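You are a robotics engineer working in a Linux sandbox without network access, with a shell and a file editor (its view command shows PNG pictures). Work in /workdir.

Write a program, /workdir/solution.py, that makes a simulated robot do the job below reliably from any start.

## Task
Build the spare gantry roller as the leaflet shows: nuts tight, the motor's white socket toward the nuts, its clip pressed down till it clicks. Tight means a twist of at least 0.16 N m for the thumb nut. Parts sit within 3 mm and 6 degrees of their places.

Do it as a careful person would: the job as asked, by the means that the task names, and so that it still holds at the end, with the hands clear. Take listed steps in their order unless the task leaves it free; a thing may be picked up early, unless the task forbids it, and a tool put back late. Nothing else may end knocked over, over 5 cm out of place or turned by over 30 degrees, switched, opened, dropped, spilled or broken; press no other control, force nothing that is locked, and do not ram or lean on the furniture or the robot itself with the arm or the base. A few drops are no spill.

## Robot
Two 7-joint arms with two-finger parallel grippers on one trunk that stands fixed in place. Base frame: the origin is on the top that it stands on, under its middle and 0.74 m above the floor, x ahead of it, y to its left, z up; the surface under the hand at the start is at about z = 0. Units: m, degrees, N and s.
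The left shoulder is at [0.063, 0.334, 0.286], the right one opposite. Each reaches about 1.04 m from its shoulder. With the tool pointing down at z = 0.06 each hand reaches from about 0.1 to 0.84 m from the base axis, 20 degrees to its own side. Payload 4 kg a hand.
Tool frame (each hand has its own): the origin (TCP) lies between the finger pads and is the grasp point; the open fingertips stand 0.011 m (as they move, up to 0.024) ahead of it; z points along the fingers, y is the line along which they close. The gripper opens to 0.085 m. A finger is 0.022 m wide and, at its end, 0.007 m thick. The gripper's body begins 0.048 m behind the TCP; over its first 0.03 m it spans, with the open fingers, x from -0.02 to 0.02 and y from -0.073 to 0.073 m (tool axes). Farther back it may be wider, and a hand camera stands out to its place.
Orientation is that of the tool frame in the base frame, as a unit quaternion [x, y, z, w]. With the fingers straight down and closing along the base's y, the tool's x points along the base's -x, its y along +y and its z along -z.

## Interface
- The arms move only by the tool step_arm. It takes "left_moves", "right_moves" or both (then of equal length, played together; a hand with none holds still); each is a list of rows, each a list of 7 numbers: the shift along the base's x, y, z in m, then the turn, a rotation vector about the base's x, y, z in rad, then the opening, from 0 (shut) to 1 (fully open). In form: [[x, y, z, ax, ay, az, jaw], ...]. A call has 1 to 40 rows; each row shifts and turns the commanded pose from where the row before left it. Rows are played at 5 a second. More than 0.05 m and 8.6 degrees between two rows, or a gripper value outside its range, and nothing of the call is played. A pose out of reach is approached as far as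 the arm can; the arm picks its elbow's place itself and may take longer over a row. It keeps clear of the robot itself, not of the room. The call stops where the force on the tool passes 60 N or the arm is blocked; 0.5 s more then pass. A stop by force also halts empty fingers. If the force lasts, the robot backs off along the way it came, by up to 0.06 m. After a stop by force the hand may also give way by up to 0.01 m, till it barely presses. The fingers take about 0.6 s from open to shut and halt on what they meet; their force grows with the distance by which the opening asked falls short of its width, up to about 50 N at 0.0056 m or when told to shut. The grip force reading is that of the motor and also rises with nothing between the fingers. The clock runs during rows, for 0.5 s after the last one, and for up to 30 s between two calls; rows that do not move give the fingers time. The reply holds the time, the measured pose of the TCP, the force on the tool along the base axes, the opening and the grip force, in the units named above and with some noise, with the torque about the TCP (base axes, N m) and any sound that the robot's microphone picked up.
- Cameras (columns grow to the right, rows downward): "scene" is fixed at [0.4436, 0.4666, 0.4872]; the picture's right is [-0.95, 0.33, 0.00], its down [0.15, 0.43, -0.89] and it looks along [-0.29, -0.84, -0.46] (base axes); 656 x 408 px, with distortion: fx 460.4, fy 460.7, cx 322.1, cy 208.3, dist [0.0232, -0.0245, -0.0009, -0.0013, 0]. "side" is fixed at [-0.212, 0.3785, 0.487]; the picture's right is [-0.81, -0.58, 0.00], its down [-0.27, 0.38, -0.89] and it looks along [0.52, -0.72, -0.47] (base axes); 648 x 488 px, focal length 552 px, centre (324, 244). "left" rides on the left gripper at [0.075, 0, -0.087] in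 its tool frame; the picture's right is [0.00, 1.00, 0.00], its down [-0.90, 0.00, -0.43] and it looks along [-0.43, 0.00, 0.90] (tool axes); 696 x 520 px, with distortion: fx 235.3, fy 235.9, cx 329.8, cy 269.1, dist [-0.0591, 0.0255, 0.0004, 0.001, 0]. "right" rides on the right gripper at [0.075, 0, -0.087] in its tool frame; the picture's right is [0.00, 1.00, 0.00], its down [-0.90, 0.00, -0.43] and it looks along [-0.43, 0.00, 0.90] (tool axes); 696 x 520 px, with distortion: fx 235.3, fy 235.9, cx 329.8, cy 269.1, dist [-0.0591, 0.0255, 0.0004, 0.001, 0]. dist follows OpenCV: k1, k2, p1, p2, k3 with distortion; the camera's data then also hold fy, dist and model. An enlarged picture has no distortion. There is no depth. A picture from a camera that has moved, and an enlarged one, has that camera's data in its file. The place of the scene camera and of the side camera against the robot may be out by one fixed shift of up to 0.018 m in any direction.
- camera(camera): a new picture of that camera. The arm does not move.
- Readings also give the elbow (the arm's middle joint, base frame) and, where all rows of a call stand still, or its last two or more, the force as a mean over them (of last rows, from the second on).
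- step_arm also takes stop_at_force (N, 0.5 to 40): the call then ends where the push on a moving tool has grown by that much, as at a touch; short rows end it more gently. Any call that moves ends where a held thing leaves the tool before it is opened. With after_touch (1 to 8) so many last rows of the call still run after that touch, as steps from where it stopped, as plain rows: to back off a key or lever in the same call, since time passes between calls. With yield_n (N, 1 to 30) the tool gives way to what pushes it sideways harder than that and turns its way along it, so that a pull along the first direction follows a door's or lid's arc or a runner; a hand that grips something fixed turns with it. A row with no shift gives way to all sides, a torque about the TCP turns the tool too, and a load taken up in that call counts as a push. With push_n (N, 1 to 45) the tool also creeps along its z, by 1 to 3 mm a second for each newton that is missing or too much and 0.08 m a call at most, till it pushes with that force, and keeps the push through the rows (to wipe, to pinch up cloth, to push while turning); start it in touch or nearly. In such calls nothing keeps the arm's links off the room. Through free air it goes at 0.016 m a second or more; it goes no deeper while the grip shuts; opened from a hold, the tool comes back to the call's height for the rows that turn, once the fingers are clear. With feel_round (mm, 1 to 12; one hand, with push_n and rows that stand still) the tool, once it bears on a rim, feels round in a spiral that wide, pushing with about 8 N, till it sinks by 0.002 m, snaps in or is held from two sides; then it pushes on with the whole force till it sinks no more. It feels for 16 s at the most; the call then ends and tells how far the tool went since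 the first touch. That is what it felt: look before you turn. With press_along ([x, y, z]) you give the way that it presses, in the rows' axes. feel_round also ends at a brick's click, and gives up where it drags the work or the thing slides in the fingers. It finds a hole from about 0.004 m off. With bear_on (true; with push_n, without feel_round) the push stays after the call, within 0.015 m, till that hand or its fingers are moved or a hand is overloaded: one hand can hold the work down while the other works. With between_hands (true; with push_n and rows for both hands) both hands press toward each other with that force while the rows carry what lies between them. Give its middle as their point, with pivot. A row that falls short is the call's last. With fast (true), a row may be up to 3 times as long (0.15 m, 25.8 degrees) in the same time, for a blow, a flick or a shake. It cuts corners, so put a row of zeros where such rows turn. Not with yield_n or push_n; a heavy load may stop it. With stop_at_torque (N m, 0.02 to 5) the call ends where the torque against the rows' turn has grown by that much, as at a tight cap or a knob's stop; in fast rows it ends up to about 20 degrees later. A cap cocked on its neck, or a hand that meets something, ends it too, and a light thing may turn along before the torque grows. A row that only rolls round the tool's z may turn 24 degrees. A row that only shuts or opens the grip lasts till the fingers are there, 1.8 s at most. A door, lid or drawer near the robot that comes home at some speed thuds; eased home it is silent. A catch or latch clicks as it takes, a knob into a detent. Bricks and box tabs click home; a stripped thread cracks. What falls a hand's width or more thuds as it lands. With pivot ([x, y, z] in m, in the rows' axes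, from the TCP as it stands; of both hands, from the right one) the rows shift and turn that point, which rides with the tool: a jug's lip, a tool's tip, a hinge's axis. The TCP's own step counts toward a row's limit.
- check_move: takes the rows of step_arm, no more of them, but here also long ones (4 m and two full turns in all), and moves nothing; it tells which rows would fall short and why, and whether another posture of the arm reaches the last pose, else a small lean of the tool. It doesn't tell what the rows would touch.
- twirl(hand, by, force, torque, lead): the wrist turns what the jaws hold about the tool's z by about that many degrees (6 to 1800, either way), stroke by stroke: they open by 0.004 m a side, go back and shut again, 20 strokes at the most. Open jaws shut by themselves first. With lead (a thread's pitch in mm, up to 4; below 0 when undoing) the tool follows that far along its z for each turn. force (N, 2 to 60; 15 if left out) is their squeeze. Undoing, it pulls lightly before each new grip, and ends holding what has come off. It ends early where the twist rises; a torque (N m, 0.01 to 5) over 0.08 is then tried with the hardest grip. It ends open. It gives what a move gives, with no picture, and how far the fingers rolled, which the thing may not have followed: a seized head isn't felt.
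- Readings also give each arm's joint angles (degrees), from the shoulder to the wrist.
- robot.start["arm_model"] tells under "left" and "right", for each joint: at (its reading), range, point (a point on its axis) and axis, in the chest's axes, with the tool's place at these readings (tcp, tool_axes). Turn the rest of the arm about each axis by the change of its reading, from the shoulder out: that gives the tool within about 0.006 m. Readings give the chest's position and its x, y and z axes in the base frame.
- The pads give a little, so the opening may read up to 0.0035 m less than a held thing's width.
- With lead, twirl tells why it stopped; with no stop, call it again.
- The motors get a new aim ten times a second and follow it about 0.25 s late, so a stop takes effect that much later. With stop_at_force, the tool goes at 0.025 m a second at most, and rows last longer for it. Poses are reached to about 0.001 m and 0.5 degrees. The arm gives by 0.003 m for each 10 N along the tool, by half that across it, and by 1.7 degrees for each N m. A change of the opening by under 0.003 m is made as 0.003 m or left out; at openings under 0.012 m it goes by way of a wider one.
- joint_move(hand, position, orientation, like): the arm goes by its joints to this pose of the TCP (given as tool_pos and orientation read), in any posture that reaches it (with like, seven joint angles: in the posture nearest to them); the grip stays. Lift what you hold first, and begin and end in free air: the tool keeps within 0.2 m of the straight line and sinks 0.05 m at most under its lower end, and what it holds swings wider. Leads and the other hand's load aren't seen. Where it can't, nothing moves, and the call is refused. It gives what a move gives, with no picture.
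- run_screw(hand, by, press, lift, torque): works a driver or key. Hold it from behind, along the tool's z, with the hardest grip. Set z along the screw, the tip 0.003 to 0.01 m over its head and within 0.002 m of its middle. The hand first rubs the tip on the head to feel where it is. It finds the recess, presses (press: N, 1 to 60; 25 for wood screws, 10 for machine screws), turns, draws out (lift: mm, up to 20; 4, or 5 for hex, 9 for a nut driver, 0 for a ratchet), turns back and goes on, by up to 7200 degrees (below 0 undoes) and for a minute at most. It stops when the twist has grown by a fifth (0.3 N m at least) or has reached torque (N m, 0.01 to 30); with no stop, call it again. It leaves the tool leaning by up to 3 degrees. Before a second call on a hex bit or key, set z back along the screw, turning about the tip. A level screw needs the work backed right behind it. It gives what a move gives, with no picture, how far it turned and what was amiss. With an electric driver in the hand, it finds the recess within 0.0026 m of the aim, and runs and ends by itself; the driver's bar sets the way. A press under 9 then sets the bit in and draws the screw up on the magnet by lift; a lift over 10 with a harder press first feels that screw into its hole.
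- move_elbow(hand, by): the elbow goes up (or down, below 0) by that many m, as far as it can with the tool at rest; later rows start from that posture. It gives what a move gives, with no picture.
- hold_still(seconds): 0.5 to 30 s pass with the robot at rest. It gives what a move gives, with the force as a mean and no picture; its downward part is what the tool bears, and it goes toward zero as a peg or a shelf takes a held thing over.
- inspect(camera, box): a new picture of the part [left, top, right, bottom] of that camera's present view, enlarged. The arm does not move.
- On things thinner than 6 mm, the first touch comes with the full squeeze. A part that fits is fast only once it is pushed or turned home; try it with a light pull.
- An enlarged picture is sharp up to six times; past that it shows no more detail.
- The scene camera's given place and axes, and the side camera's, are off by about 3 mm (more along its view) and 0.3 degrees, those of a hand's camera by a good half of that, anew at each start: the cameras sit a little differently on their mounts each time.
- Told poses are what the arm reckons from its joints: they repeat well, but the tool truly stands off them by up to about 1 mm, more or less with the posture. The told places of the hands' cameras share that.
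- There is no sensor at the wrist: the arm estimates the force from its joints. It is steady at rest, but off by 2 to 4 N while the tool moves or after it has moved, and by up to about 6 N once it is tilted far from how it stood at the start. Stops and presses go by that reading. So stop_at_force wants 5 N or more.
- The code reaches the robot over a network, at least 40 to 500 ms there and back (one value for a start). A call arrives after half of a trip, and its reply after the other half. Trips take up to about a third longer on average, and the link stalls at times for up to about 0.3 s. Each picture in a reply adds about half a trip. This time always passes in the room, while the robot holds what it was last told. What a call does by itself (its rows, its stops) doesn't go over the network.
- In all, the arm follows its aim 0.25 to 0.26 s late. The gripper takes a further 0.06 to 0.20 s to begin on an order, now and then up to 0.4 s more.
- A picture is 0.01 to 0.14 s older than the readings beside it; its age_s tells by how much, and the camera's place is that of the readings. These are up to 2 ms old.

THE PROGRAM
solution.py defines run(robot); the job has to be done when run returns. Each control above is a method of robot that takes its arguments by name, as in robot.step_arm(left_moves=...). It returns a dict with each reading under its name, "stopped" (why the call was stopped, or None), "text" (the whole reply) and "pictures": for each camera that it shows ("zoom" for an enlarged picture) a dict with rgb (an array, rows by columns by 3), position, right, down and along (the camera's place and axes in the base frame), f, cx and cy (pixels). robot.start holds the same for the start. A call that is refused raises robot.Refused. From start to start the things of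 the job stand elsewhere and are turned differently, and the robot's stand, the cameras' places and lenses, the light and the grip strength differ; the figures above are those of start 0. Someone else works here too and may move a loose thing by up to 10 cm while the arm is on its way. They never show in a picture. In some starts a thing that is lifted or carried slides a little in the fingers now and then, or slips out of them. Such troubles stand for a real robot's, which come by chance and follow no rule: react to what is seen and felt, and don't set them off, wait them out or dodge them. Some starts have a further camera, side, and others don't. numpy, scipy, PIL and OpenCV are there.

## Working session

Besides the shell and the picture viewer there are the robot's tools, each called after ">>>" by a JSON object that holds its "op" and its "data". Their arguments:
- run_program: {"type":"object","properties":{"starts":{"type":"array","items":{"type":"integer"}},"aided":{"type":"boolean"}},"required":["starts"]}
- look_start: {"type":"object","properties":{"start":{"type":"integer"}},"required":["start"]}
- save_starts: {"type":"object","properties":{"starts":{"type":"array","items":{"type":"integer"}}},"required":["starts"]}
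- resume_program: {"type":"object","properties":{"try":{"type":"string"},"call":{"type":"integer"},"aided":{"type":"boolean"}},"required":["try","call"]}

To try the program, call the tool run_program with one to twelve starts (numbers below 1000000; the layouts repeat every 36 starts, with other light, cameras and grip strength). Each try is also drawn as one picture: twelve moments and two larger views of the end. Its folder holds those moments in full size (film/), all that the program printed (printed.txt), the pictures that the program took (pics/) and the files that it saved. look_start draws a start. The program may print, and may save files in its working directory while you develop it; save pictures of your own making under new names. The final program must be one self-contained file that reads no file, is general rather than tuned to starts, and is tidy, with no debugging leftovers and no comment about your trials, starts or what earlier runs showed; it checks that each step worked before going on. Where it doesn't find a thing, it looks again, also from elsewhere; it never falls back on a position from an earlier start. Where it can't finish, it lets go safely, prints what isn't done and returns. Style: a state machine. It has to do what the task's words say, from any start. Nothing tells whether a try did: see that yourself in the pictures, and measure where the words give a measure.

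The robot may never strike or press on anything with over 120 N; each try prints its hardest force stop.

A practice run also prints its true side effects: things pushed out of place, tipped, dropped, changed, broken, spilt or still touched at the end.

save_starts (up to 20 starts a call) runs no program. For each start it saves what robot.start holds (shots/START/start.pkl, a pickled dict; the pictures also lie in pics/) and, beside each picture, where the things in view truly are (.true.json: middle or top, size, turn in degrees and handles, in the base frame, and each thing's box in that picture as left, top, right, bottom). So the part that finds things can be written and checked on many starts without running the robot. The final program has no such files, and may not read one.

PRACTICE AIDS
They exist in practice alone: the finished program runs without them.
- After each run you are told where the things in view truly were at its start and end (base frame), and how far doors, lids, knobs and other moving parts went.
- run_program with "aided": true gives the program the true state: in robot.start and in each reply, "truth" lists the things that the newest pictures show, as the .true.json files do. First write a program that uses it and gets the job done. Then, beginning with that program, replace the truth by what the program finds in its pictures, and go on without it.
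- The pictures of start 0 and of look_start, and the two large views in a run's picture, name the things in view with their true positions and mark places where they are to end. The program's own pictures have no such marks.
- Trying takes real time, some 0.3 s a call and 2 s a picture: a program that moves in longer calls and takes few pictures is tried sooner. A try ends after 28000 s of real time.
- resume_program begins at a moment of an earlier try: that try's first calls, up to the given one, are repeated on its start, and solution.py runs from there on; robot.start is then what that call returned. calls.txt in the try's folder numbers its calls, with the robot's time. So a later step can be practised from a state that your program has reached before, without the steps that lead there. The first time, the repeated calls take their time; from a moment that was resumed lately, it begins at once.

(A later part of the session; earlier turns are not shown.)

```bash
cd /workdir && cat src/g_grips.py src/h_lookout.py
```

```text
# ---------------------------------------------------------------- grips and the leaflet's steps

@dataclass(eq=False)
class Grip:
    pose: np.ndarray    # the tool in the part's frame
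    width: float
    opening: float      # the gap on the way in and out
    pitch: float
    cost: float
    drop: float         # how far over its seat a ring is let go, where the fingers reach below it


def grip(width, tips, yaw=0, pitch=0, cost=0.0, spare=12, drop=0):
    """The fingertips' middle is at tips (mm); the tool leans by pitch about the closing line."""
    pose = turn("z", yaw) @ shift(*np.array(tips) * MM) @ turn("y", pitch) @ POINT_DOWN @ shift(z=-fingertip(width * MM))
    return Grip(pose, width * MM, (width + spare) * MM, pitch, cost, drop * MM)


def leaning_grips(width, lowest, yaws=(0,), pitches=(0, 15, 30, 45), spare=12):
    """Grips that bring the fingers' lowest corner down to one height, close to the part's axis."""
    grips = []
    for yaw, pitch in itertools.product(yaws, sorted({*pitches, *(-pitch for pitch in pitches)})):
        sine, cosine = np.sin(pitch * DEG), np.cos(pitch * DEG)
        x = np.sign(pitch) * (np.interp(abs(pitch), (15, 45), (5, 1.5)) - 11 * abs(cosine))
        grips.append(grip(width, (x, 0, lowest + np.sign(cosine) * 11 * abs(sine)), yaw, pitch, spare=spare))
    return grips


def edge_grips(width, lowest, yaw=0):
    """Grips with the fingers' edges and little room to spare, for a part that lies close to something."""
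    return [grip(width, (x, 0, lowest), yaw, cost=12, spare=7) for x in (7, -7)]


def laid_down(grips, z=0):
    """The grips from above for a part that lies on its side, about the point z on its axis."""
    return [replace(hold, pose=shift(z=z * MM) @ inverse(ON_SIDE) @ hold.pose, cost=hold.cost + 12) for hold in grips]


def lying_ring_grips(radius, half_height):
    """Grips at 45 degrees, to stand a ring up, and others that only get it out of a tight place."""
    x = min(radius - 9.3, 4)
    z = x - half_height + 0.5
    righting = [grip(2 * radius, (-side * x, 0, z), 0, side * 45, 10, drop=max(9.5 - half_height - z, 0)) for side in (1, -1)]
    return righting + laid_down(leaning_grips(2 * radius, -3, pitches=(0, 25)) + edge_grips(2 * radius, -3)
                                + leaning_grips(2 * half_height + 2, -3, (90,), (0, 25)) + edge_grips(2 * half_height + 2, -3, 90))


GRIPS = {
    SPACER: leaning_grips(16, -3.3) + edge_grips(16, -3.3) + lying_ring_grips(8, 3.5),
    IDLER: leaning_grips(18, -4.5) + edge_grips(18, -4.5) + lying_ring_grips(9, 6),
    WHEEL: leaning_grips(34, -5.5) + edge_grips(34, -3) + lying_ring_grips(17, 7),
    NUT: [grip(28, (0, 0, 3))] + leaning_grips(28, -5, pitches=(15, 30, 45)) + edge_grips(28, 0)
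    + leaning_grips(28, 7, pitches=(135,)) + laid_down(leaning_grips(28, -3, pitches=(0, 25)), 3),
    PLATE: leaning_grips(8, 2, (0, 180), spare=16),
    MOTOR: [grip(42, (0, 0, 21 if abs(pitch) < 90 else 27), yaw, pitch, spare=20)
            for yaw in (0, 180) for pitch in range(-135, 136, 15)]
    + [grip(42, (np.sign(pitch) * 10, 0, 20), yaw, pitch, 5, 24) for yaw in (90, 270) for pitch in (45, -45)],
    CLIP: [grip(49.3, (0, 0, 38), 0, 0, spare=14)] + laid_down(leaning_grips(4, -3, (90, 270), spare=16), CLIP_TOP - 2)
    + [grip(49.3, (-side * depth, 0, z), 0, side * pitch, spare=14) for side in (1, -1)
       for pitch, depth, z in ((45, 0, 38), (65, 3, 36), (90, 6, 36), (115, 3, 40), (135, 0, 44))],
}


def seats(places, height):
    return [shift(x * MM, y * MM, height * MM) for x, y in places]


STEPS = [
    (IDLER, seats(PINS, 37)),
    (SPACER, seats(BOLTS, 21)),
    (WHEEL, seats(BOLTS, 33)),
    (SPACER, seats(BOLTS, 45)),
    (PLATE, seats([(0, 0)], PLATE_TOP)),
    (NUT, seats(BOLTS, PLATE_TOP + 9)),
    (MOTOR, seats([(SEAT_X, 0)], PLATE_TOP)),
    (CLIP, seats([(SEAT_X, 0)], PLATE_TOP)),
]


def twins(shape, pose):
    """The poses in which the part looks and works just the same."""
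    if shape in ROUND and is_upright(pose):
        return [pose @ turn("z", yaw) for yaw in range(0, 360, 15)]
    turned = [pose, pose @ turn("z", 180)] if shape in (*ROUND, CLIP) else [pose]
    return turned + [twin @ ON_HEAD for twin in turned if shape in (WHEEL, IDLER, SPACER)]


def lowest_point(shape, pose):
    return min(solid.corners[:, 2].min() for solid in shape.placed(pose))


def lean_of(tool):
    return np.arccos(np.clip(-tool[2, 2], -1, 1)) / DEG


@dataclass
class Plan:
    part: Part
    hand: Hand
    grip: Grip
    pick: Reach
    place: Reach
    cost: float
    to_seat: bool


class Tactics:
    """Works out which hand takes a part in which grip, so that it can also be set down.

    One of these serves for one decision, since it remembers what it has worked out.
    """

    def __init__(self, planner, hand_costs):
        self.room, self.planner, self.hand_costs = planner.room, planner, hand_costs
        self.known_tools, self.known_reaches = {}, {}

    def shunned(self, tool):
        return sum(15 for failed in self.room.tried if (abs(step_between(failed, tool)) < leeway(15, 15, 12, 25)).all())

    def tools(self, part, pose, hold, rise, slanting):
        """(cost, tool, hover) for each way that the fingers can get at the part in this pose."""
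        clearance = self.room.gauge(part)
        balls = np.vstack([gripper(round(gap / MM))[1][::2] for gap in (hold.opening, hold.width)] + [WRIST_BALLS])
        found = []
        for tool in (twin @ hold.pose for twin in twins(part.shape, pose)):
            if lean_of(tool) < STEEPEST:
                hovers = [(0, shift(z=rise) @ tool)] + [(2, tool @ shift(z=-rise))] * bool(slanting and lean_of(tool) > 8)
                cost, hover = min(((extra + self.planner.hand_cost(clearance, tool, hover, balls), hover)
                                   for extra, hover in hovers), key=lambda option: option[0])
                found.append((cost + self.shunned(tool), tool, hover))
        return [option for option in found if np.isfinite(option[0])]

    def reaches(self, hand, part, pose, hold, picking):
        """The ways in which a hand can take the part from a pose, or bring it there."""
        on_jig = self.room.on_jig(pose)
        key = (part, pose.tobytes(), hold, picking)
        if key not in self.known_tools:
            top = max([BOLT_TIP * MM] + [solid.corners[:, 2].max() for solid in self.room.seated_things()])
            if on_jig and not picking:
                pose = shift(z=hold.drop) @ pose
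            rise = top + 0.02 - lowest_point(part.shape, pose) if on_jig else 0.075
            self.known_tools[key] = self.tools(part, pose, hold, rise, not on_jig)
        if (hand, key) not in self.known_reaches:
            found = [self.planner.reach(hand, self.room.gauge(part), tool, hover, cost) for cost, tool, hover in self.known_tools[key]]
            self.known_reaches[hand, key] = [reach for reach in found if reach]
            if part.shape is NUT and on_jig:
                for reach in self.known_reaches[hand, key]:
                    reach.cost += max(abs(reach.joints[6]) - 50, 0) / 6
        return self.known_reaches[hand, key]

    def transfer(self, part, start, goal, grips, to_seat):
        """The cheapest plan that takes the part from start (None: it is in the hand) to goal, or None."""
        ranked = []
        for hold in grips:
            leans = [min(lean_of(twin @ hold.pose) for twin in twins(part.shape, pose)) for pose in (start, goal) if pose is not None]
            if max(leans) < STEEPEST:
                ranked += [(hold.cost + 0.15 * sum(leans) + cost, hand, hold) for hand, cost in self.hand_costs.items()]
        best, bound = None, np.inf
        for base, hand, hold in sorted(ranked, key=lambda option: option[0]):
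            if base > bound:
                break
            picks = [Reach(hand.pose, hand.pose, hand.joints, 0)] if start is None else self.reaches(hand, part, start, hold, True)
            for pick, place in itertools.product(picks, self.reaches(hand, part, goal, hold, False) if picks else ()):
                moving = 0.6 * travel_time(hand.joints, pick.joints) + 0.6 * travel_time(pick.joints, place.joints)
                cost = base + pick.cost + place.cost + moving
                if best is None or cost < best.cost:
                    best, bound = Plan(part, hand, hold, pick, place, cost, to_seat), cost - min(place.cost, 10) - 3
        return best

    def direct(self, part, start, seat):
        """A nut goes to its bolt only in the upright grip, in which it can be turned."""
        return self.transfer(part, start, seat, GRIPS[part.shape][:1 if part.shape is NUT else None], True)

    def free_spots(self, part):
        """A few bare places on the bench that both arms reach with ease, near the jig and near the part."""
        cells = carry(self.room.jig, grid((-0.12, -0.4), (0.18, 0.45), 0.02)).reshape(-1, 3)
        free = self.room.gauge(part, cap=0.1)(cells[:, None] + (0, 0, 0.008), np.zeros(1))
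        costs = norm(cells - part.pose[:3, 3]) + norm(cells - self.room.jig[:3, 3]) - 12 * free
        for hand in self.planner.hands:
            costs += 6 * np.maximum(0, abs(norm((cells - hand.arm.shoulder)[:, :2]) - 0.47) - 0.19)
        costs[free < norm(part.shape.rims[:, :2]).max() + 0.01] = np.inf
        spots = []
        while len(spots) < 3 and np.isfinite(costs.min()):
            spots.append(cells[costs.argmin()])
            costs[norm(cells - spots[-1]) < 0.12] = np.inf
        return spots

    def detour(self, part, start, seat, grips):
        """A plan that puts the part down where it is easier to take to its seat, or None."""
        shape, stations = part.shape, []
        up = part.pose[2, :3]
        rests = RESTS[shape] + [rest for rest in FALLEN[shape] if up[2] < -0.5 < rest[2, 2] or up @ rest[2, :3] > 0.9]
        for spot, rest in itertools.product(self.free_spots(part), rests):
            for yaw in headings(shape, rest, 45):
                pose = shift(*spot) @ turn("z", yaw) @ rest
                onward = self.direct(part, pose, seat)
                uncertain = (80 if rest[2, 2] > part.pose[2, 2] + 0.5 else 120) + self.planner.dice.uniform(0, 20)
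                stations.append((onward.cost if onward else uncertain, pose))
        plans = []
        for cost, pose in sorted(stations, key=lambda station: station[0]):
            plan = self.transfer(part, start, pose, grips, False)
            if plan:
                plan.cost += cost + 15
                plans.append(plan)
            if len(plans) == 4:
                break
        return min(plans, key=lambda plan: plan.cost, default=None)

    def drag(self, part):
        """A plan to pull the part into the open with the shut fingertips on its top, or None."""
        clearance, balls = self.room.gauge(part), gripper(0)[1]
        body = outline_balls(part.shape, shift(z=0.002) @ part.pose)[:, :3]
        top = max(part.solids(), key=lambda solid: solid.corners[:, 2].max().round(3))
        touch = shift(*top.middle[:2], top.corners[:, 2].max() + 0.001)
        around = raised(top.middle[:2] + circle(top.radius + 0.012, count=16), body[:, 2].min() + 0.002)
        ways = [way for way in raised(circle(0.035, count=16), 0)
                if clearance(body + np.linspace(0.15, 1, 6)[:, None, None] * way, np.zeros(1)).min() > -1.5 * MM]
        ways.sort(key=lambda way: -np.minimum(clearance((around + way)[:, None], np.zeros(1)), 0.003).sum())
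        options = []
        for yaw, (lean, x), y in itertools.product(range(0, 360, 30), ((0, 11), (0, 2), (0, 20), (25, 4), (25, -4), (45, 0)), (0, 5, -5)):
            edge = touch @ turn("z", yaw) @ POINT_DOWN @ shift(x * MM, y * MM)
            tool = edge @ turn("y", -lean) @ shift(-0.011, 0, -fingertip(0))
            cost = self.planner.hand_cost(clearance, tool, shift(z=0.075) @ tool, balls)
            cost += 0.5 * np.hypot(x - 11, y) + 0.2 * lean + self.shunned(tool)
            options += [(cost + extra, hand, tool) for hand, extra in self.hand_costs.items() if np.isfinite(cost)]
        for cost, hand, tool in sorted(options, key=lambda option: option[0])[:60]:
            way = next((way for way in ways if np.isfinite(self.planner.hand_cost(clearance, tool, shift(*way) @ tool, balls))), None)
            pick = None if way is None else self.planner.reach(hand, clearance, tool, shift(z=0.075) @ tool, cost)
            if pick:
                hold = Grip(inverse(part.pose) @ tool, 0, 0, 0, 0, 0)
                return Plan(part, hand, hold, pick, replace(pick, tool=shift(*way) @ tool), pick.cost + 160, False)
        return None

    def choose(self, parts, seat):
        """The plan for the first of the parts that is easy to take, else the best there is, or None."""
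        plans = []
        for part in parts:
            plans += filter(None, [self.direct(part, part.pose, seat)])
            if plans and plans[-1].cost - plans[-1].place.cost < 12:
                break
        if min((plan.cost for plan in plans), default=np.inf) > 55:
            plans += filter(None, (self.detour(part, part.pose, seat, GRIPS[part.shape]) for part in parts[:3]))
        if min((plan.cost for plan in plans), default=np.inf) > 170:
            plans += filter(None, (self.drag(part) for part in parts[:3] if part.shape in ROUND))
        return min(plans, key=lambda plan: plan.cost, default=None)


# ---------------------------------------------------------------- looking with the hands' cameras

class Lookout:
    """Takes the cameras to where they are needed, and keeps the room's list of parts up to date."""

    def __init__(self, planner):
        self.room, self.planner, self.hands = planner.room, planner, planner.hands
        self.stations = []

    def picture(self, hand, points=None, window=None):
        idle = self.planner.other(hand)
        window = window if points is None else hand.window(points)
        return hand.picture(window, self.room.tall_things() + idle.arm.solids(idle.joints))

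    def close_look(self, hand, shape, pose, margin):
        corners = np.vstack([solid.corners for solid in shape.placed(pose)])
        return self.picture(hand, (corners[:, None] + margin * STAR).reshape(-1, 3))

    def take_up(self, hand, gap=FULL_GAP):
        """Makes the hand the working one."""
        self.planner.working = hand
        if not hand.calibrated:
            self.calibrate(hand)
        if abs(hand.gap - gap) > 0.003:
            hand.set_gap(gap)

    def calibrate(self, hand):
        """Finds how the hand's camera really sits, from looks at the board with only the wrist turned."""
        room, arm, sightings = self.room, hand.arm, []
        corners = carry(room.jig, raised(rectangle(-0.092, 0.096, -0.095, 0.095), 0.012))
        blockers = room.seated_things() + BASE.placed(room.jig)
        bearing = np.arctan2(*(room.jig[:3, 3] - arm.shoulder)[1::-1]) / DEG
        options = [(abs(lean) + 100 * abs(x), hand, room.jig @ shift(x) @ turn("z", bearing) @ turn("y", lean) @ shift(z=0.2)
                    @ turn("z", yaw) @ POINT_DOWN) for x in (0, -0.02) for lean in (0, 8, -8, -16) for yaw in range(0, 360, 30)]
        posture = self.planner.quickest(options)[1].joints
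        for roll in np.sign(posture[6] or 1) * np.array([115, 0, -115, -60, 60]):
            joints = np.r_[posture[:6], roll]
            tool = arm.tool_pose(joints)
            if room.gauge()(*arm.balls(joints, WRIST_BALLS))[0] < 0.01:
                continue
            self.planner.travel(hand, Reach(tool, tool, joints, 0))
            hand.settle()
            view = self.picture(hand, corners)
            guess = search([view], JIG, [room.jig], 0.025, 1.5 * MM, room.seated_things())[0][1]
            found = fit([view], BOARD, guess, leeway(5, 5, 1.5, 2), (4, 2.5, 1.5, 1, 0.6), blockers)
            if found.support > 0.5:
                sightings.append((view.pose, inverse(view.pose) @ found.pose))
            if len(sightings) == 3:
                break
        else:
            raise Trouble(f"the {hand.name} camera does not make out the jig")

        def misfit(values):
            mount, jig = nudged(np.eye(4), values[:6]), nudged(room.jig, values[6:])
            errors = [step_between(jig, told @ mount @ seen) / leeway(0.2, 0.4, 0.12, 0.1) for told, seen in sightings]
            return np.concatenate([*errors, values / np.r_[leeway(2, 3, 0.2, 0.2), leeway(30, 1, 0.4, 5)]])

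        values = least_squares(misfit, np.zeros(12), x_scale=MM).x
        hand.camera, hand.calibrated = hand.camera @ nudged(np.eye(4), values[:6]), True
        room.jig = nudged(room.jig, values[6:] * (1, 1, 0, 0, 0, 1))

    def bench_cells(self, spacing):
        cells = carry(self.room.jig, grid(*WORK_AREA, spacing)).reshape(-1, 3)
        return cells[distance_to(self.room.tall_things() + self.room.walls, cells + (0, 0, 0.005), 0.02) > 0.005]

    def station(self, cells, weights, height):
        """The hand and the reach from which the camera shows most of the weighted cells."""
        options, tall = [], self.room.tall_things()
        for place in carry(self.room.jig, grid((-0.2, -0.42), (0.21, 0.43), 0.1)).reshape(-1, 3):
            for yaw in range(0, 360, 45):
                pose = shift(*place[:2], height) @ turn("z", yaw) @ POINT_DOWN
                view = self.hands[0].viewpoint(pose)
                view.blockers = [solid.moved(pose) for solid in gripper(85)[0][4:7] + gripper(85)[0][-4:]]
                repeats = sum(norm(view.eye - eye) < 0.08 for eye in self.stations[-6:])
                options.append((weights[overlooks(view, cells, tall)].sum() / (1 + repeats), pose))
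        most = max(gain for gain, _ in options)
        return self.planner.quickest([(40 * (1 - gain / most) + self.planner.change_cost(hand), hand, pose)
                              for gain, pose in options for hand in self.hands], tries=30)

    def look_around(self, cells, weights, shapes, height=0.35, fallen=False):
        """Looks for parts from one more place, lowers the weights of the cells seen, and gives the views."""
        hand, reach = self.station(cells, weights, height)
        self.take_up(hand)
        self.planner.travel(hand, reach)
        whole = self.picture(hand)
        learn_bench(whole, self.room.jig)
        hand.first_view.bench = whole.bench
        self.stations.append(whole.eye)
        half = whole.size / 6
        middles = np.stack(np.meshgrid(*np.linspace(half, whole.size - half, 13).T), -1).reshape(-1, 2)
        covers = (abs(whole.project(cells) - middles[:, None]) < 0.85 * half).all(2) & overlooks(whole, cells)
        least_gain, views = 0.3 * (covers @ weights).max(), [whole]
        plate_on = any(part.seated and part.shape is PLATE for part in self.room.parts)
        while len(views) < 5 and (covers @ weights).max() > least_gain:
            best = (covers @ weights).argmax()
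            view = self.picture(hand, window=np.r_[middles[best] - half, middles[best] + half])
            self.room.parts = [part for part in self.room.parts if not (fallen and is_gone(view, part, self.room))]
            for level in [0, 0.014, PLATE_TOP * MM][:1 + fallen * (1 + plate_on)]:
                for part in recognise(view, shapes, self.room, fallen, level):
                    self.room.parts = merged(self.room.parts, part)
            weights[covers[best]] *= 0.1
            self.room.clutter = thinned(self.room.clutter, view)
            view.tones.clear()
            views.append(view)
        return views

    def locate(self, hand, part):
        """A loose part's fit from close by; it may lie higher than was thought, or lean."""
        view = self.close_look(hand, part.shape, part.pose, 0.012)
        blockers = self.room.small_things(part)
        found = pin_down(view, part.shape, part.pose, 0.008, blockers)
        if found.support < 0.65 or lowest_point(part.shape, part.pose) > 0.004:
            other = loose_fit(view, part.shape, found.pose, blockers, (-13, -5, 0, 5, 12), np.vstack([(0, 0), circle(18, count=5)]))
            if other.score > found.score + 0.05 and lowest_point(part.shape, other.pose) > -2 * MM:
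                found = other
        if part.shape in ROUND:
            found.pose = despun(found.pose, part.pose)
        return found

    def in_fingers(self, hand, shape, in_hand):
        """The held part's fit in the tool's frame; it may have slid or turned between the pads."""
        view = self.close_look(hand, shape, hand.pose @ in_hand, 0.008)
        view.pose, view.blockers = hand.camera, hand.solids(np.eye(4))
        play = np.array([4 * MM, 0.2 * MM, 4 * MM, 0.6 * DEG, 8 * DEG, (6 if shape is NUT else 0.4) * DEG])
        spins = [turn("z", yaw) for yaw in (headings(NUT, np.eye(4), 9) if shape is NUT else [0])]
        slides = [shift(x * MM, 0, z * MM) @ shift(z=0.015) @ turn("y", lean) @ shift(z=-0.015)
                  for x, z, lean in itertools.product((-3.5, 0, 3.5), (-2, 1, 6), (-8, 0, 8))]

        def merit(found):
            change = step_between(in_hand, found.pose)
            return found.score - norm(np.r_[change[:3] / MM, change[4] / DEG]) / 70

        rough = [fit([view], shape, slide @ in_hand @ spin, play, (2.5, 1.5, 1)) for slide, spin in zip(slides, itertools.cycle(spins))]
        starts = [in_hand] + [found.pose for found in sorted(rough, key=merit)[-3:]]
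        found = max((fit([view], shape, start @ spin, play, (1.2, 0.8, 0.6, 0.4)) for start in starts for spin in spins), key=merit)
        if shape in ROUND:
            found.pose = despun(found.pose, in_hand)
        return found

    def jig_from(self, hand, held):
        """The jig's pose as the hand's camera has it from here, by the base or by the plate on it."""
        plate = next((part for part in self.room.parts if part.seated and part.shape is PLATE), None)
        shape, offset = (BASE, np.eye(4)) if plate is None else (PLATE, shift(z=PLATE_TOP * MM))
        others = [solid for part in self.room.parts if part.seated and part is not plate for solid in part.solids()]
        view = self.close_look(hand, shape, self.room.jig @ offset, 0.004)
        found = fit([view], shape, self.room.jig @ offset, leeway(2, 1.5, 0.6, 0.6), (2.5, 1.5, 1, 0.6, 0.4), others + held)
        return found.pose @ inverse(offset) if found.support > 0.4 else self.room.jig

    def shows_seated(self, hand, part, seat):
        view, blockers = self.close_look(hand, part.shape, seat, 0.01), self.room.small_things(part)
        starts = [(seat, 0.003)] + [(shift(*offset * MM) @ seat, 0.001) for offset in circle(2, count=6)]
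        fits = (pin_down(view, part.shape, start, reach, blockers) for start, reach in starts)
        bounds = leeway(4, 4, 3, 360 if part.shape in ROUND else 6)
        return any(found.score > 0.5 and (abs(step_between(seat, found.pose)) < bounds).all() for found in fits)

    def on_bolt(self, hand, nut, seat):
        """How far over its seat the nut shows on the bolt, or None."""
        view, blockers = self.close_look(hand, NUT, seat, 0.015), self.room.small_things(nut)
        found = best_of(pin_down(view, NUT, shift(z=rise * MM) @ seat, 0.002, blockers) for rise in range(0, 10, 2))
        return (found.pose - seat)[2, 3] if found.score > 0.5 and norm((found.pose - seat)[:2, 3]) < 0.004 else None

    def on_seat(self, hand, part, seat):
        """Whether a picture shows the part sitting on the seat: from here, or else from other sides."""
        for _ in range(2):
            if self.shows_seated(hand, part, seat):
                return True
            poses = [shift(*seat[:2, 3], 0.17) @ turn("z", yaw) @ POINT_DOWN for yaw in range(0, 360, 30)]
            self.planner.travel(*self.planner.quickest([(0, hand, pose) for pose in poses if pose[:3, 0] @ hand.pose[:3, 0] < 0.3]))
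            hand.settle()
        return self.shows_seated(hand, part, seat)
```

```bash
cd /workdir && cat src/i_job.py; cat dev/hooks.py dev/drops.py dev/quick.py
```

```text
# ---------------------------------------------------------------- the job

PATIENCE = 12       # setbacks with one part before the job is given up
NUT_TWIST = 0.25    # N m that must be felt; tight is 0.16
NUT_TRAVEL = 6.9 * MM
NUT_LEAD = 1.25 * MM / 360
NUT_GAP = 0.035     # of the fingers between two strokes


class Job:
    """The state machine. Each state is a method that returns the next one."""

    def __init__(self, robot):
        self.link = Link(robot)
        self.hands = [Hand(name, self.link) for name in HANDS]
        self.room = Room()
        self.planner = Planner(self.room, self.hands)
        self.lookout = Lookout(self.planner)
        self.todo = [(shape, seat) for shape, places in STEPS for seat in places]
        self.surveyed, self.setbacks = False, 0
        self.plan = None
        self.in_hand = None     # the held part's pose in the tool's frame
        self.goal = None        # the pose in which it is to be let go
        self.turned = 0         # degrees that the present nut has gone down its bolt
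        self.last_seen = None   # where a part was before it went missing
        self.unfinished = None  # the state that goes on with a part that is on the jig already

    def work(self, state):
        while state:
            try:
                state = state()
            except Trouble as trouble:
                print(f"{state.__name__}: {trouble}")
                self.setbacks += 1
                state = self.recover if self.setbacks <= PATIENCE else self.give_up

    # -- what the states need to know

    @property
    def hand(self):
        return self.planner.working

    @property
    def seat(self):
        return self.room.jig @ self.todo[0][1]

    def wanted(self, shape):
        return sum(each is shape for each, _ in self.todo)

    def loose(self, shape):
        parts = [part for part in self.room.parts if part.shape is shape and not part.seated]
        return sorted(parts, key=lambda part: -part.score)[:self.wanted(shape)]

    def missing(self, least_score=0.0):
        return [shape for shape in STOCK if sum(part.score > least_score for part in self.loose(shape)) < self.wanted(shape)]

    def holding(self):
        hand = self.hand
        return (self.in_hand is not None and hand.gap > hand.jaw * FULL_GAP + 0.5 * MM
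                and abs(hand.gap - self.plan.grip.width) < 4 * MM)

    def lose(self, part):
        self.room.parts = [other for other in self.room.parts if other is not part]
        self.last_seen, self.unfinished = part.pose[:3, 3], None

    def doubt(self, part):
        self.room.ghosts.append(part)
        self.lose(part)

    def entry(self):
        """How far over its goal the held part first has to fit."""
        shape = self.plan.part.shape
        if not self.plan.to_seat:
            return 0.005
        if shape in (MOTOR, CLIP):
            return 0.0092 if shape is MOTOR else 0.048
        return (PIN_TIP if shape is IDLER else BOLT_TIP) * MM - lowest_point(shape, self.goal)

    def withdraw(self, reach, rise=0.0):
        """Takes the hand straight back as far as the reach's hover, or higher."""
        hand, way = self.hand, reach.hover[:3, 3] - reach.tool[:3, 3]
        share = (reach.hover[2, 3] - hand.order[2, 3]) / way[2]
        if share > 0:
            hover = shift(*share * way) @ hand.order
            hand.move((shift(*0.08 * share * way) @ hand.order, 0.003), (hover, 0.02), (shift(z=rise) @ hover, 0.025))

    # -- finding

    def orient(self):
        """Finds the jig, the leaflet and the walls before an arm comes down."""
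        room = self.room
        near = [hand.first_view for hand in self.hands]
        fixed = [View(picture) for name, picture in self.link.robot.start["pictures"].items() if name not in HANDS]
        room.jig = find_jig(near + fixed)
        for step in ((-0.06, 0.1, 0.05), (0, -0.2, 0), (-0.08, 0.1, 0.05)):
            if room.jig is None:
                for hand in self.hands[::1 if step[1] > 0 else -1]:
                    hand.move((shift(*step) @ hand.order, 0.025))
                near = [hand.picture() for hand in self.hands]
                room.jig = find_jig(near)
        if room.jig is None:
            return self.give_up
        for view, hand in zip(near, self.hands):
            learn_bench(view, room.jig)
            hand.first_view.bench = view.bench
        room.furniture = [find_leaflet(near, room.jig), NEXT_WORKPLACE.moved(room.jig)]
        for view in near:
            view.blockers += room.furniture
        room.walls = find_walls(near, room.jig)
        return self.survey

    def survey(self):
        """Lists the parts on the bench and maps what else stands there."""
        cells = self.lookout.bench_cells(0.03)
        weights = np.exp(-((carry(inverse(self.room.jig), cells)[:, :2] / (0.4, 0.6)) ** 2).sum(1))
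        views = []
        for station in range(7):
            if station < 3 or self.missing():
                views += self.lookout.look_around(cells, weights, STOCK, fallen=station > 4)
        self.room.clutter = map_clutter(views, self.room)
        self.surveyed = True
        return self.choose

    def seek(self):
        """Looks for a missing part: first around where it was, then farther and farther off."""
        cells = self.lookout.bench_cells(0.02)
        middle = self.room.jig[:3, 3] if self.last_seen is None else self.last_seen
        spread = norm((cells - middle)[:, :2])
        weights = np.exp(-(spread / 0.12) ** 2) + 0.02 * np.exp(-spread / 0.3)
        shape, self.last_seen = self.todo[0][0], None
        shapes = [each for each in STOCK if each is shape or each in self.missing()]
        for station in range(7):
            self.lookout.look_around(cells, weights, shapes, 0.25 if station < 2 else 0.33, fallen=True)
            if shape not in self.missing(0.62 - 0.05 * station):
                return self.choose
        raise Trouble(f"no {shape.name} is to be seen")

    # -- fetching

    def choose(self):
        if not self.todo:
            return self.finish
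        self.plan = None
        parts = self.loose(self.todo[0][0])
        if not parts or self.last_seen is not None:
            return self.seek
        parts = [part for part in parts if self.room.on_jig(part.pose) and self.setbacks < PATIENCE / 2] or parts
        parts.sort(key=lambda part: norm(part.pose[:3, 3] - self.hand.pose[:3, 3]))
        tactics = Tactics(self.planner, {hand: self.planner.change_cost(hand) for hand in self.hands})
        self.plan = tactics.choose(parts, self.seat)
        if self.plan is None:
            self.room.trim_clutter(parts[0])
            self.doubt(parts[0])
            raise Trouble(f"no way to take the {parts[0].shape.name}")
        return self.approach

    def approach(self):
        plan, part = self.plan, self.plan.part
        self.lookout.take_up(plan.hand, plan.grip.opening)
        self.room.tried.append(plan.pick.tool)
        self.planner.travel(plan.hand, plan.pick, later=[plan.place.joints])
        found = self.lookout.locate(plan.hand, part)
        if found.score < 0.5 and found.support * found.seen < 0.7:
            self.doubt(part)
            raise Trouble(f"the {part.shape.name} is not where it was")
        change, correction = step_between(part.pose, found.pose), found.pose @ inverse(part.pose)
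        part.pose = found.pose
        if (abs(change) > leeway(6, 6, 6, 8)).any():
            self.room.tried.pop()
            self.setbacks += 0.5
            return self.choose if self.setbacks <= PATIENCE else self.give_up
        plan.pick.tool, plan.pick.hover = correction @ plan.pick.tool, correction @ plan.pick.hover
        return self.pick if plan.grip.width else self.drag

    def drag(self):
        plan, hand = self.plan, self.hand
        way = (plan.place.tool - plan.pick.tool)[:2, 3]
        self.lose(plan.part)
        try:
            if hand.feel((shift(z=0.004) @ plan.pick.tool, 0.005), (shift(z=-0.005) @ plan.pick.tool, 0.001)):
                hand.play(hand.still(3) + hand.rows(hand.order, shift(*way) @ hand.order, 0.003), push_n=8)
        finally:
            self.withdraw(plan.pick, 0.015)
        self.setbacks += 1
        return self.seek if self.setbacks <= PATIENCE else self.give_up

    def pick(self):
        plan, hand = self.plan, self.hand
        tool, hover = plan.pick.tool, plan.pick.hover
        try:
            if hand.feel((shift(*0.7 * (hover - tool)[:3, 3]) @ tool, 0.005), (tool, 0.005), force=8):
                if hand.pose[2, 3] - tool[2, 3] > 0.004:
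                    raise Trouble("the fingers met something")
                rise = 0.002 + fingertip(plan.grip.width) - fingertip(plan.grip.opening)
                hand.move((shift(z=hand.pose[2, 3] + rise - hand.order[2, 3]) @ hand.order, 0.003))
            self.in_hand = inverse(plan.grip.pose)
            hand.set_gap(0)
            if not self.holding():
                self.in_hand = None
                hand.set_gap(plan.grip.opening)
                self.lose(plan.part)
                raise Trouble(f"the fingers did not get the {plan.part.shape.name}")
        finally:
            self.withdraw(plan.pick, 0.015)
        return self.bring

    def bring(self):
        plan, hand, place = self.plan, self.hand, self.plan.place
        self.room.tried.append(place.tool)
        sides = (SWEEP, -SWEEP) if plan.part.shape is NUT and plan.to_seat else ()
        later = [hand.arm.rolled(place.joints, place.tool, np.linspace(0, side, 8))[-1] for side in sides]
        self.planner.travel(hand, place, plan.part, self.in_hand, later)
        return self.aim

    # -- seating

    def aim(self):
        """Measures the part in the fingers and its seat with one camera from one place."""
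        plan, hand, shape = self.plan, self.hand, self.plan.part.shape
        held = self.lookout.in_fingers(hand, shape, self.in_hand)
        if held.support > 0.35:
            self.in_hand = held.pose
        self.goal = plan.place.tool @ inverse(plan.grip.pose)
        if plan.to_seat:
            jig = self.lookout.jig_from(hand, shape.placed(hand.pose @ self.in_hand))
            mouth = np.r_[self.goal[:2, 3], BOLT_TIP * MM]
            offset = carry(jig @ inverse(self.room.jig), mouth) - mouth
            self.goal = nudged(self.goal, np.r_[offset, 0, 0, spin_to(self.room.jig, jig) * DEG])
        return self.insert

    def insert(self):
        plan, hand, shape = self.plan, self.hand, self.plan.part.shape
        tool, entry = self.goal @ inverse(self.in_hand), self.entry()
        height = hand.order[2, 3] - tool[2, 3]
        legs = [(max(height - 0.004, entry + 0.008), 5), (entry + 0.002, 5), (entry - 0.003, 2)]
        legs += [(0.003, 5)] * bool(entry > 0.008) + [(-0.001, 2)]
        hand.feel(*((shift(z=rise) @ tool, pace * MM) for rise, pace in legs))
        if plan.to_seat and shape is NUT:
            return self.start_nut
        allowed = {PLATE: 0.0025, MOTOR: 0.0025, CLIP: 0.0035}.get(shape, max(entry - 0.006, 0.0025))
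        if plan.to_seat and hand.pose[2, 3] - tool[2, 3] > allowed:
            hand.play(hand.still(3), push_n=8, feel_round=3, press_along=[0, 0, -1])
        if hand.pose[2, 3] - tool[2, 3] > (allowed if plan.to_seat else 0.006):
            raise Trouble(f"the {shape.name} does not go down")
        return self.release

    def start_nut(self):
        """Turns the held nut about its bolt, with a light push, until it is on the thread."""
        hand = self.hand
        miss = (hand.pose @ self.in_hand)[2, 3] - NUT_TRAVEL - self.goal[2, 3]
        if abs(miss) > 0.003:
            raise Trouble("the nut is not on the bolt's tip")
        self.goal = self.plan.part.pose = shift(z=miss) @ self.goal
        onward = self.nut_range()[1]
        pushed = inverse(self.goal) @ shift(z=-1.2 * MM) @ hand.order
        hand.move(*((self.goal @ turn("z", -angle) @ pushed, 0.005) for angle in range(0, onward + 1, 8)))
        self.in_hand, self.turned, self.unfinished = None, onward, self.revisit
        hand.set_gap(NUT_GAP)
        return self.run_down

    def nut_rise(self):
        return max(NUT_TRAVEL - self.turned * NUT_LEAD, 0)

    def nut_range(self):
        lowest = shift(z=max(self.nut_rise() - 2 * SWEEP * NUT_LEAD, 0)) @ self.plan.place.tool
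        return self.planner.roll_range(self.hand, self.plan.part, lowest, NUT_GAP)

    def stroke(self, gap, most, steps):
        """Takes a new grip on the nut and turns it on, the last of the way in these steps.

        Tells whether the fingers rode over its lobes, as they do once it stands fast, and the greatest twist.
        """
        hand = self.hand
        back, onward = self.nut_range()
        angle = min(onward - back, most)
        if angle <= sum(steps):
            raise Trouble("no room to turn the nut")
        middle = shift(z=self.nut_rise()) @ self.goal @ self.plan.grip.pose
        start = middle @ turn("z", onward - angle)
        hand.check(hand.play(hand.roll(onward - angle - spin_to(middle, hand.order))
                             + hand.rows(despun(hand.order, start), start, 0.005)))
        rows = hand.jaws(gap) + hand.rows(start, shift(z=-angle * NUT_LEAD) @ start, 0.005)
        gaps, twists = [], []
        for step in (angle - sum(steps), *steps):
            hand.check(hand.play(rows + hand.roll(step)))
            rows, self.turned = [], self.turned + step
            gaps.append(hand.gap)
            twists.append(hand.reading("wrist_torque")[2])
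        hand.set_gap(NUT_GAP)
        if abs(gaps[-1] - self.plan.grip.width) > 1.8 * MM:
            raise Trouble("the fingers lost the nut")
        return np.ptp(gaps) > 0.45 * MM, max(twists)

    def run_down(self):
        """Spins the nut down in a light grip, which slips before it can do harm."""
        share = self.turned * NUT_LEAD / NUT_TRAVEL
        if share > 1.3:
            raise Trouble("the nut does not come down")
        fast, _ = self.stroke(0.0255, 2 * SWEEP, (12, 12) if share > 0.75 else ())
        return self.tighten if fast else self.run_down

    def tighten(self):
        """Turns the nut in a firm grip, and if need be in the hardest, until it withstands the twist."""
        for gap in (0.0235, 0, 0):
            fast, twist = self.stroke(gap, 48, (6,) * 7)
            if not fast:
                return self.run_down
            if twist > NUT_TWIST:
                self.withdraw(self.plan.place, 0.02)
                return self.verify
        raise Trouble("the nut does not come tight")

    def revisit(self):
        """Backs off a nut that is on its bolt, sees how far down it is, and comes to it again."""
        plan, hand = self.plan, self.hand
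        hand.set_gap(NUT_GAP)
        self.withdraw(plan.place, 0.02)
        self.planner.travel(hand, plan.place)
        rise = self.lookout.on_bolt(hand, plan.part, self.goal)
        if rise is None:
            self.lose(plan.part)
            raise Trouble("the nut is off its bolt")
        self.turned = (NUT_TRAVEL - np.clip(rise, 0, NUT_TRAVEL)) / NUT_LEAD
        tool = shift(z=self.nut_rise()) @ self.goal @ plan.grip.pose
        if hand.feel((shift(z=0.02) @ tool, 0.005), (tool, 0.003)):
            raise Trouble("the fingers met something")
        return self.run_down

    def release(self):
        plan, hand = self.plan, self.hand
        self.in_hand, plan.part.pose = None, self.goal
        if plan.to_seat:
            self.unfinished = self.press if plan.part.shape is CLIP else self.verify
        hand.set_gap(plan.grip.opening)
        self.withdraw(plan.place, 0.02)
        if plan.to_seat:
            return self.unfinished
        self.setbacks += 1
        return self.choose if self.setbacks <= PATIENCE else self.give_up

    def press(self):
        """Presses on the clip with the shut fingertips, harder and harder, until it is heard to click."""
        top = shift(*self.goal[:3, 3]) @ shift(z=CLIP_TOP * MM + fingertip(0))
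        tools = [top @ turn("z", yaw) @ POINT_DOWN for yaw in range(0, 360, 30)]
        hand, reach = self.planner.quickest([(self.planner.change_cost(hand), hand, tool) for tool in tools for hand in self.hands], 0.04)
        self.lookout.take_up(hand, 0)
        self.planner.travel(hand, reach)
        try:
            hand.feel((reach.tool, 0.003))
            for force in (15, 25, 35, 45):
                if not self.link.clicked and hand.pose[2, 3] - reach.tool[2, 3] < 0.007:
                    hand.play(hand.still(8), push_n=force)
        finally:
            self.withdraw(reach, 0.02)
        hand.set_gap(FULL_GAP)
        return self.verify

    def verify(self):
        part = self.plan.part
        if not self.lookout.on_seat(self.hand, part, self.seat):
            if part.shape is not NUT:
                self.lose(part)
            raise Trouble(f"the {part.shape.name} is not on its seat")
        if part.shape is CLIP and not self.link.clicked:
            raise Trouble("the clip has not clicked")
        part.pose, part.seated = self.seat, True
        self.room.parts = [other for other in self.room.parts if other.seated or not overlap(other, part)]
        self.todo.pop(0)
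        self.room.tried.clear()
        self.setbacks, self.unfinished, self.link.clicked = 0, None, False
        return self.choose

    # -- setbacks and endings

    def recover(self):
        """Gets the hand clear, and goes on from what it still holds."""
        plan, hand = self.plan, self.hand
        if not self.surveyed:
            return self.orient if self.room.jig is None else self.survey
        if self.in_hand is None:
            return self.unfinished or self.choose
        at_seat = plan.to_seat and norm((hand.pose @ self.in_hand - self.seat)[:2, 3]) < 0.01
        if not self.holding():
            plan.part.pose, self.in_hand = hand.pose @ self.in_hand, None
            self.withdraw(plan.place if at_seat else plan.pick, 0.02)
            hand.set_gap(plan.grip.opening)
            if at_seat:
                return self.verify
            self.lose(plan.part)
            return self.seek
        if norm((hand.pose - plan.place.tool)[:2, 3]) < 0.03:
            self.withdraw(plan.place)
        tactics = Tactics(self.planner, {hand: 0})
        onward = tactics.transfer(plan.part, None, self.seat, [plan.grip], True) if plan.to_seat else None
        if onward is None or self.setbacks % 4 > 2:
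            onward = tactics.detour(plan.part, None, self.seat, [plan.grip]) or onward
        self.plan = onward or plan
        return self.bring

    def finish(self):
        with contextlib.suppress(Trouble):
            self.hand.move((shift(z=0.05) @ self.hand.order, 0.02))
        print("The gantry roller is built.")

    def give_up(self):
        """Lowers whatever is held until it rests, lets go, and tells what is left to do."""
        hand = self.hand
        with contextlib.suppress(Trouble):
            if self.holding():
                start = hand.order
                hand.feel((shift(z=-lowest_point(self.plan.part.shape, start @ self.in_hand)) @ start, 0.005))
                hand.set_gap(self.plan.grip.opening)
                hand.move((start, 0.02))
        print("Not done:", ", ".join(shape.name for shape, _ in self.todo))


def run(robot):
    job = Job(robot)
    job.work(job.orient)


# DEV HOOKS
import pickle as _pk, time as _tm, traceback as _tb
np.set_printoptions(precision=4, suppress=True, linewidth=200)
_LOG = []; _T0 = _tm.time()
def say(*a):
    if not _LOG: _LOG.append(open('log.txt', 'w'))
    print(*a, file=_LOG[0], flush=True)
def xyy(T): return (T[:3,3]*1000).round(1).tolist()+[round(float(np.degrees(np.arctan2(T[1,0],T[0,0]))),1),round(float(np.degrees(np.arccos(np.clip(T[2,2],-1,1)))),1)]
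_N = [0, None]
_call = Link.call
def call(self, control, **k):
    cpu = _tm.process_time() - (_N[1] or _tm.process_time())
    try: r = _call(self, control, **k)
    except Trouble as e:
        say('REFUSED', e, k.get('position'), np.round(k.get('like', 0))); _N[1] = _tm.process_time(); raise
    _N[0] += 1; R = self.readings
    h = k.get('hand') or k.get('camera') or ('left' if 'left_moves' in k else 'right' if 'right_moves' in k else None)
    line = '#%d t%.1f r%.0f cpu%.1f %s %s' % (_N[0], R['time_s'], _tm.time() - _T0, cpu, control, h or '')
    if control not in ('camera', 'inspect', 'hold_still'):
        rows = k.get(h + '_moves')
        line += ' ' + str({a: b for a, b in k.items() if a not in ('hand', 'position', 'orientation', 'like', h + '_moves')} or '')
        if rows: line += ' %drows d%s jaw%.1f' % (len(rows), (np.array(rows)[:, :3].sum(0) * 1000).round(1), rows[-1][6] * 85.3)
        line += ' -> %s F%s gap%.1f gf%.0f q%s' % ((np.array(R[h + '_tool_pos']) * 1000).round(1), R[h + '_force'], R[h + '_finger_gap'] * 1000, R[h + '_grasp_force'], np.round(R[h + '_joint angles']).astype(int))
        if 'like' in k: line += ' off%.0f' % abs(np.array(k['like']) - R[h + '_joint angles']).max()
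    extra = [l for l in r['text'].split('\n') if l.strip() and not l.startswith(('time_s', 'left_', 'right_', 'chest', 'stopped')) and (control == 'twirl' or 'joints allow' not in l)]
    if control not in ('camera', 'inspect'): line += ' | ' + ' / '.join(extra) if extra else ''
    if control == 'step_arm' and (r.get('stopped') or 23 < rows[-1][6] * 85.3 < 26 or 27 < R[h + '_finger_gap'] * 1e3 < 29): line += ' T%s' % R[h + '_wrist_torque']
    if r.get('stopped'): line += ' STOP:' + (str(r['stopped'])[:19] + ' touch' if 'as much as was asked' in r['stopped'] and control == 'step_arm' else str(r['stopped']))
    say(line); _N[1] = _tm.process_time()
    return r
Link.call = call
_V = {}
_pic = Hand.picture
def picture(self, window=None, blockers=()):
    v = _pic(self, window, blockers); v.number = _N[0]
    _V[v.number] = dict(hand=self.name, camera=self.camera, pose=v.pose, bench=v.bench, tool=self.pose, gap=self.gap, blockers=[b.corners for b in blockers],
                        joints=self.joints, zoom=window is not None, parts=[(p.shape.name, p.pose, p.seated) for p in _JOB[0].room.parts], jig=_JOB[0].room.jig)
    return v
Hand.picture = picture
_FITS = []
_fit = fit
def fit(views, shape, guess, slack, reaches, blockers=()):
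    f = _fit(views, shape, guess, slack, reaches, blockers)
    _FITS.append(([getattr(v, 'number', 0) for v in views], shape.name, guess, f.pose, f.support, f.colour, f.seen))
    return f
_JOB = []
_init = Job.__init__
def init(self, robot):
    _JOB.append(self); _init(self, robot)
Job.__init__ = init
_CHECKPOINTS = ('choose', 'aim', 'tighten', 'press', 'seek', 'recover')
def _named():
    d = {('shape', x.name): x for x in (JIG, BOARD, BASE, LEAFLET, *STOCK)}
    d.update({('grip', sh.name, i): g for sh in GRIPS for i, g in enumerate(GRIPS[sh])})
    d.update({('class', k): v for k, v in globals().items() if isinstance(v, type) and v.__module__ == Job.__module__})
    return d
def _save(job, state):
    import io, zlib
    ids = {id(v): k for k, v in _named().items()}; ids[id(job.link.robot)] = ('robot',)
    ids.update({id(h.first_view.rgb): ('none',) for h in job.hands}); ids.update({id(h.first_view.tones): ('dict',) for h in job.hands})
    if 'pictures' in job.link.readings: ids[id(job.link.readings['pictures'])] = ('dict',)
    class P(_pk.Pickler):
        def persistent_id(self, o): return ids.get(id(o))
        def reducer_override(self, o):
            if type(o).__name__ == 'method': return (str, (o.__name__,))
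            return NotImplemented
    b = io.BytesIO()
    try: P(b).dump((job, state, _N[0]))
    except Exception as e: say('no checkpoint', e); return
    open('cp_%d_%s.z' % (_N[0], state), 'wb').write(zlib.compress(b.getvalue()))
def _load(blob, robot):
    import io, zlib
    named = _named()
    class U(_pk.Unpickler):
        def persistent_load(self, k): return {'robot': robot, 'none': None, 'dict': {}}[k[0]] if len(k) == 1 else named[k]
    job, state, n = U(io.BytesIO(zlib.decompress(blob))).load()
    _JOB.append(job); _N[0] = n
    job.room.__dict__.setdefault('tried', [])
    for h in job.hands: h.first_view.tones = {}
    job.link.readings.update(robot.start)
    if isinstance(getattr(job, 'unfinished', None), str): job.unfinished = getattr(job, job.unfinished)
    return job, state
_U = [1e3, 1e3, 1e3, 57.3, 57.3, 57.3]
def _d(a, b): return (step_between(a, b) * _U).round(1)
def _f(f): return 'sup%.2f col%.2f seen%.2f' % (f.support, f.colour, f.seen)
def _wrap(cls, name):
    f = getattr(cls, name)
    def g(self, *a, **k):
        if cls is Job:
            say('==', name)
            if name in _CHECKPOINTS: _save(self, name)
        before = a[1].pose if name == 'locate' else None
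        try: r = f(self, *a, **k)
        except Trouble as e:
            if cls is Job: say('TROUBLE in', name, ':', e)
            raise
        if name == 'calibrate': say('mount', _d(np.eye(4), inverse(CAMERA) @ a[0].camera), 'jig', xyy(self.room.jig))
        if name in ('choose', 'recover') and self.plan and r in (self.approach, self.bring):
            p = self.plan; say('plan', p.part.shape.name, xyy(p.part.pose), p.hand.name, 'pitch', p.grip.pitch, 'cost %.1f pick %.1f place %.1f' % (p.cost, p.pick.cost, p.place.cost), p.pick.joints.round(), p.place.joints.round(), '' if p.to_seat else 'ASIDE %s' % xyy(p.place.tool @ inverse(p.grip.pose)))
        if name == 'locate': say('locate', a[1].shape.name, xyy(r.pose), _d(before, r.pose), _f(r))
        if name == 'in_fingers': say('held', a[1].name, _d(a[2], r.pose), _f(r))
 
        if name == 'jig_from': say('seat', _d(self.room.jig, r), 'sup%.2f seen%.2f' % (_FITS[-1][4], _FITS[-1][6]))
        if name == 'shows_seated':
            b = _FITS[-1]; say('on_seat', a[1].shape.name, r, _d(a[2], b[3]), np.round(b[4:], 2))
        if name in ('run_down', 'tighten', 'start_nut'): say('turned %.0f real %.0f' % (self.turned, _tm.time() - _T0), xyy(self.hand.order))
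        if name == 'insert': say('inserted', _d(self.goal @ inverse(self.in_hand), self.hand.pose), 'entry %.1f' % (self.entry() * 1e3))
        if name in ('survey', 'seek'):
            say('parts', '; '.join('%s %d,%d,%d/%d %.2f' % (p.shape.name, *xyy(p.pose)[:3], xyy(p.pose)[4], p.score) for p in self.room.parts if not p.seated))
        return r
    g.__name__ = name
    setattr(cls, name, g)
for _n in 'orient survey seek choose approach drag pick bring aim insert start_nut run_down tighten revisit release press verify recover finish give_up'.split():
    if hasattr(Job, _n): _wrap(Job, _n)
for _n in 'calibrate locate in_fingers jig_from shows_seated'.split(): _wrap(Lookout, _n)
_run = run
def run(robot):
    try: _run(robot)
    except Exception:
        say(_tb.format_exc()); print('CRASH', _tb.format_exc()[-150:])
    finally:
        j = _JOB[0]
        import resource; say('MAXRSS', resource.getrusage(resource.RUSAGE_SELF).ru_maxrss // 1024)
        _pk.dump(dict(views=_V, fits=_FITS, jig=j.room.jig, furniture=[s.corners for s in j.room.furniture], walls=[s.corners for s in j.room.walls],
                      clutter=None if j.room.clutter is None else j.room.clutter.data, parts=[(p.shape.name, p.pose, p.score, p.seated) for p in j.room.parts]), open('dump.pkl', 'wb'))
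# practice only: lets parts fall on purpose to exercise the recovery
import os as _os
_R = np.random.default_rng(int(_tm.time() * 1000) % 100000 + _os.getpid())
_DROPPED = set()
_bring = Job.bring
def bring(self):
    key, shape = len(self.todo), self.plan.part.shape
    if key in _DROPPED or not self.plan.to_seat: return _bring(self)
    _DROPPED.add(key)
    if _R.random() > {IDLER: .5, SPACER: .5, WHEEL: .5, NUT: .6}.get(shape, .5): return _bring(self)
    hand = self.hand; over = _R.random() < .25
    if over: _bring(self)
    a = _R.uniform(0, 2 * np.pi); d = np.array([np.cos(a), np.sin(a), 0])
    goal = nudged(hand.order, np.r_[d * _R.uniform(0.02, 0.05) + (0, 0, 0.01), _R.normal(size=3) * (.25, .25, 0) * (shape in ROUND or .5)])
    c, r = hand.arm.balls(hand.arm.solve(hand.joints[None], shift(*0.03 * d) @ goal)[0], gripper(50)[1])
    if self.room.gauge(self.plan.part)(c, r)[0] < 0.012: goal, d = hand.order, 0 * d
    hand.move((goal, 0.02))
    hand.jaws(hand.gap + 0.008)
    hand.play(hand.rows(hand.order, shift(*0.03 * d) @ hand.order, 0.008) + hand.still(2))
    hand.set_gap(0)
    say('DROP', shape.name, 'over' if over else '', xyy(hand.pose @ self.in_hand))
    raise Trouble("dropped on purpose")
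Job.bring = bring
# only the third nut is run down
_run_down = Job.run_down
def run_down(self):
    if self.wanted(NUT) > 1:
        self.withdraw(self.plan.place, 0.02)
        part = self.plan.part; part.pose, part.seated = shift(z=0.0065) @ self.seat, True
        self.todo.pop(0); self.setbacks, self.unfinished = 0, None
        return self.choose
    return _run_down(self)
Job.run_down = run_down
```

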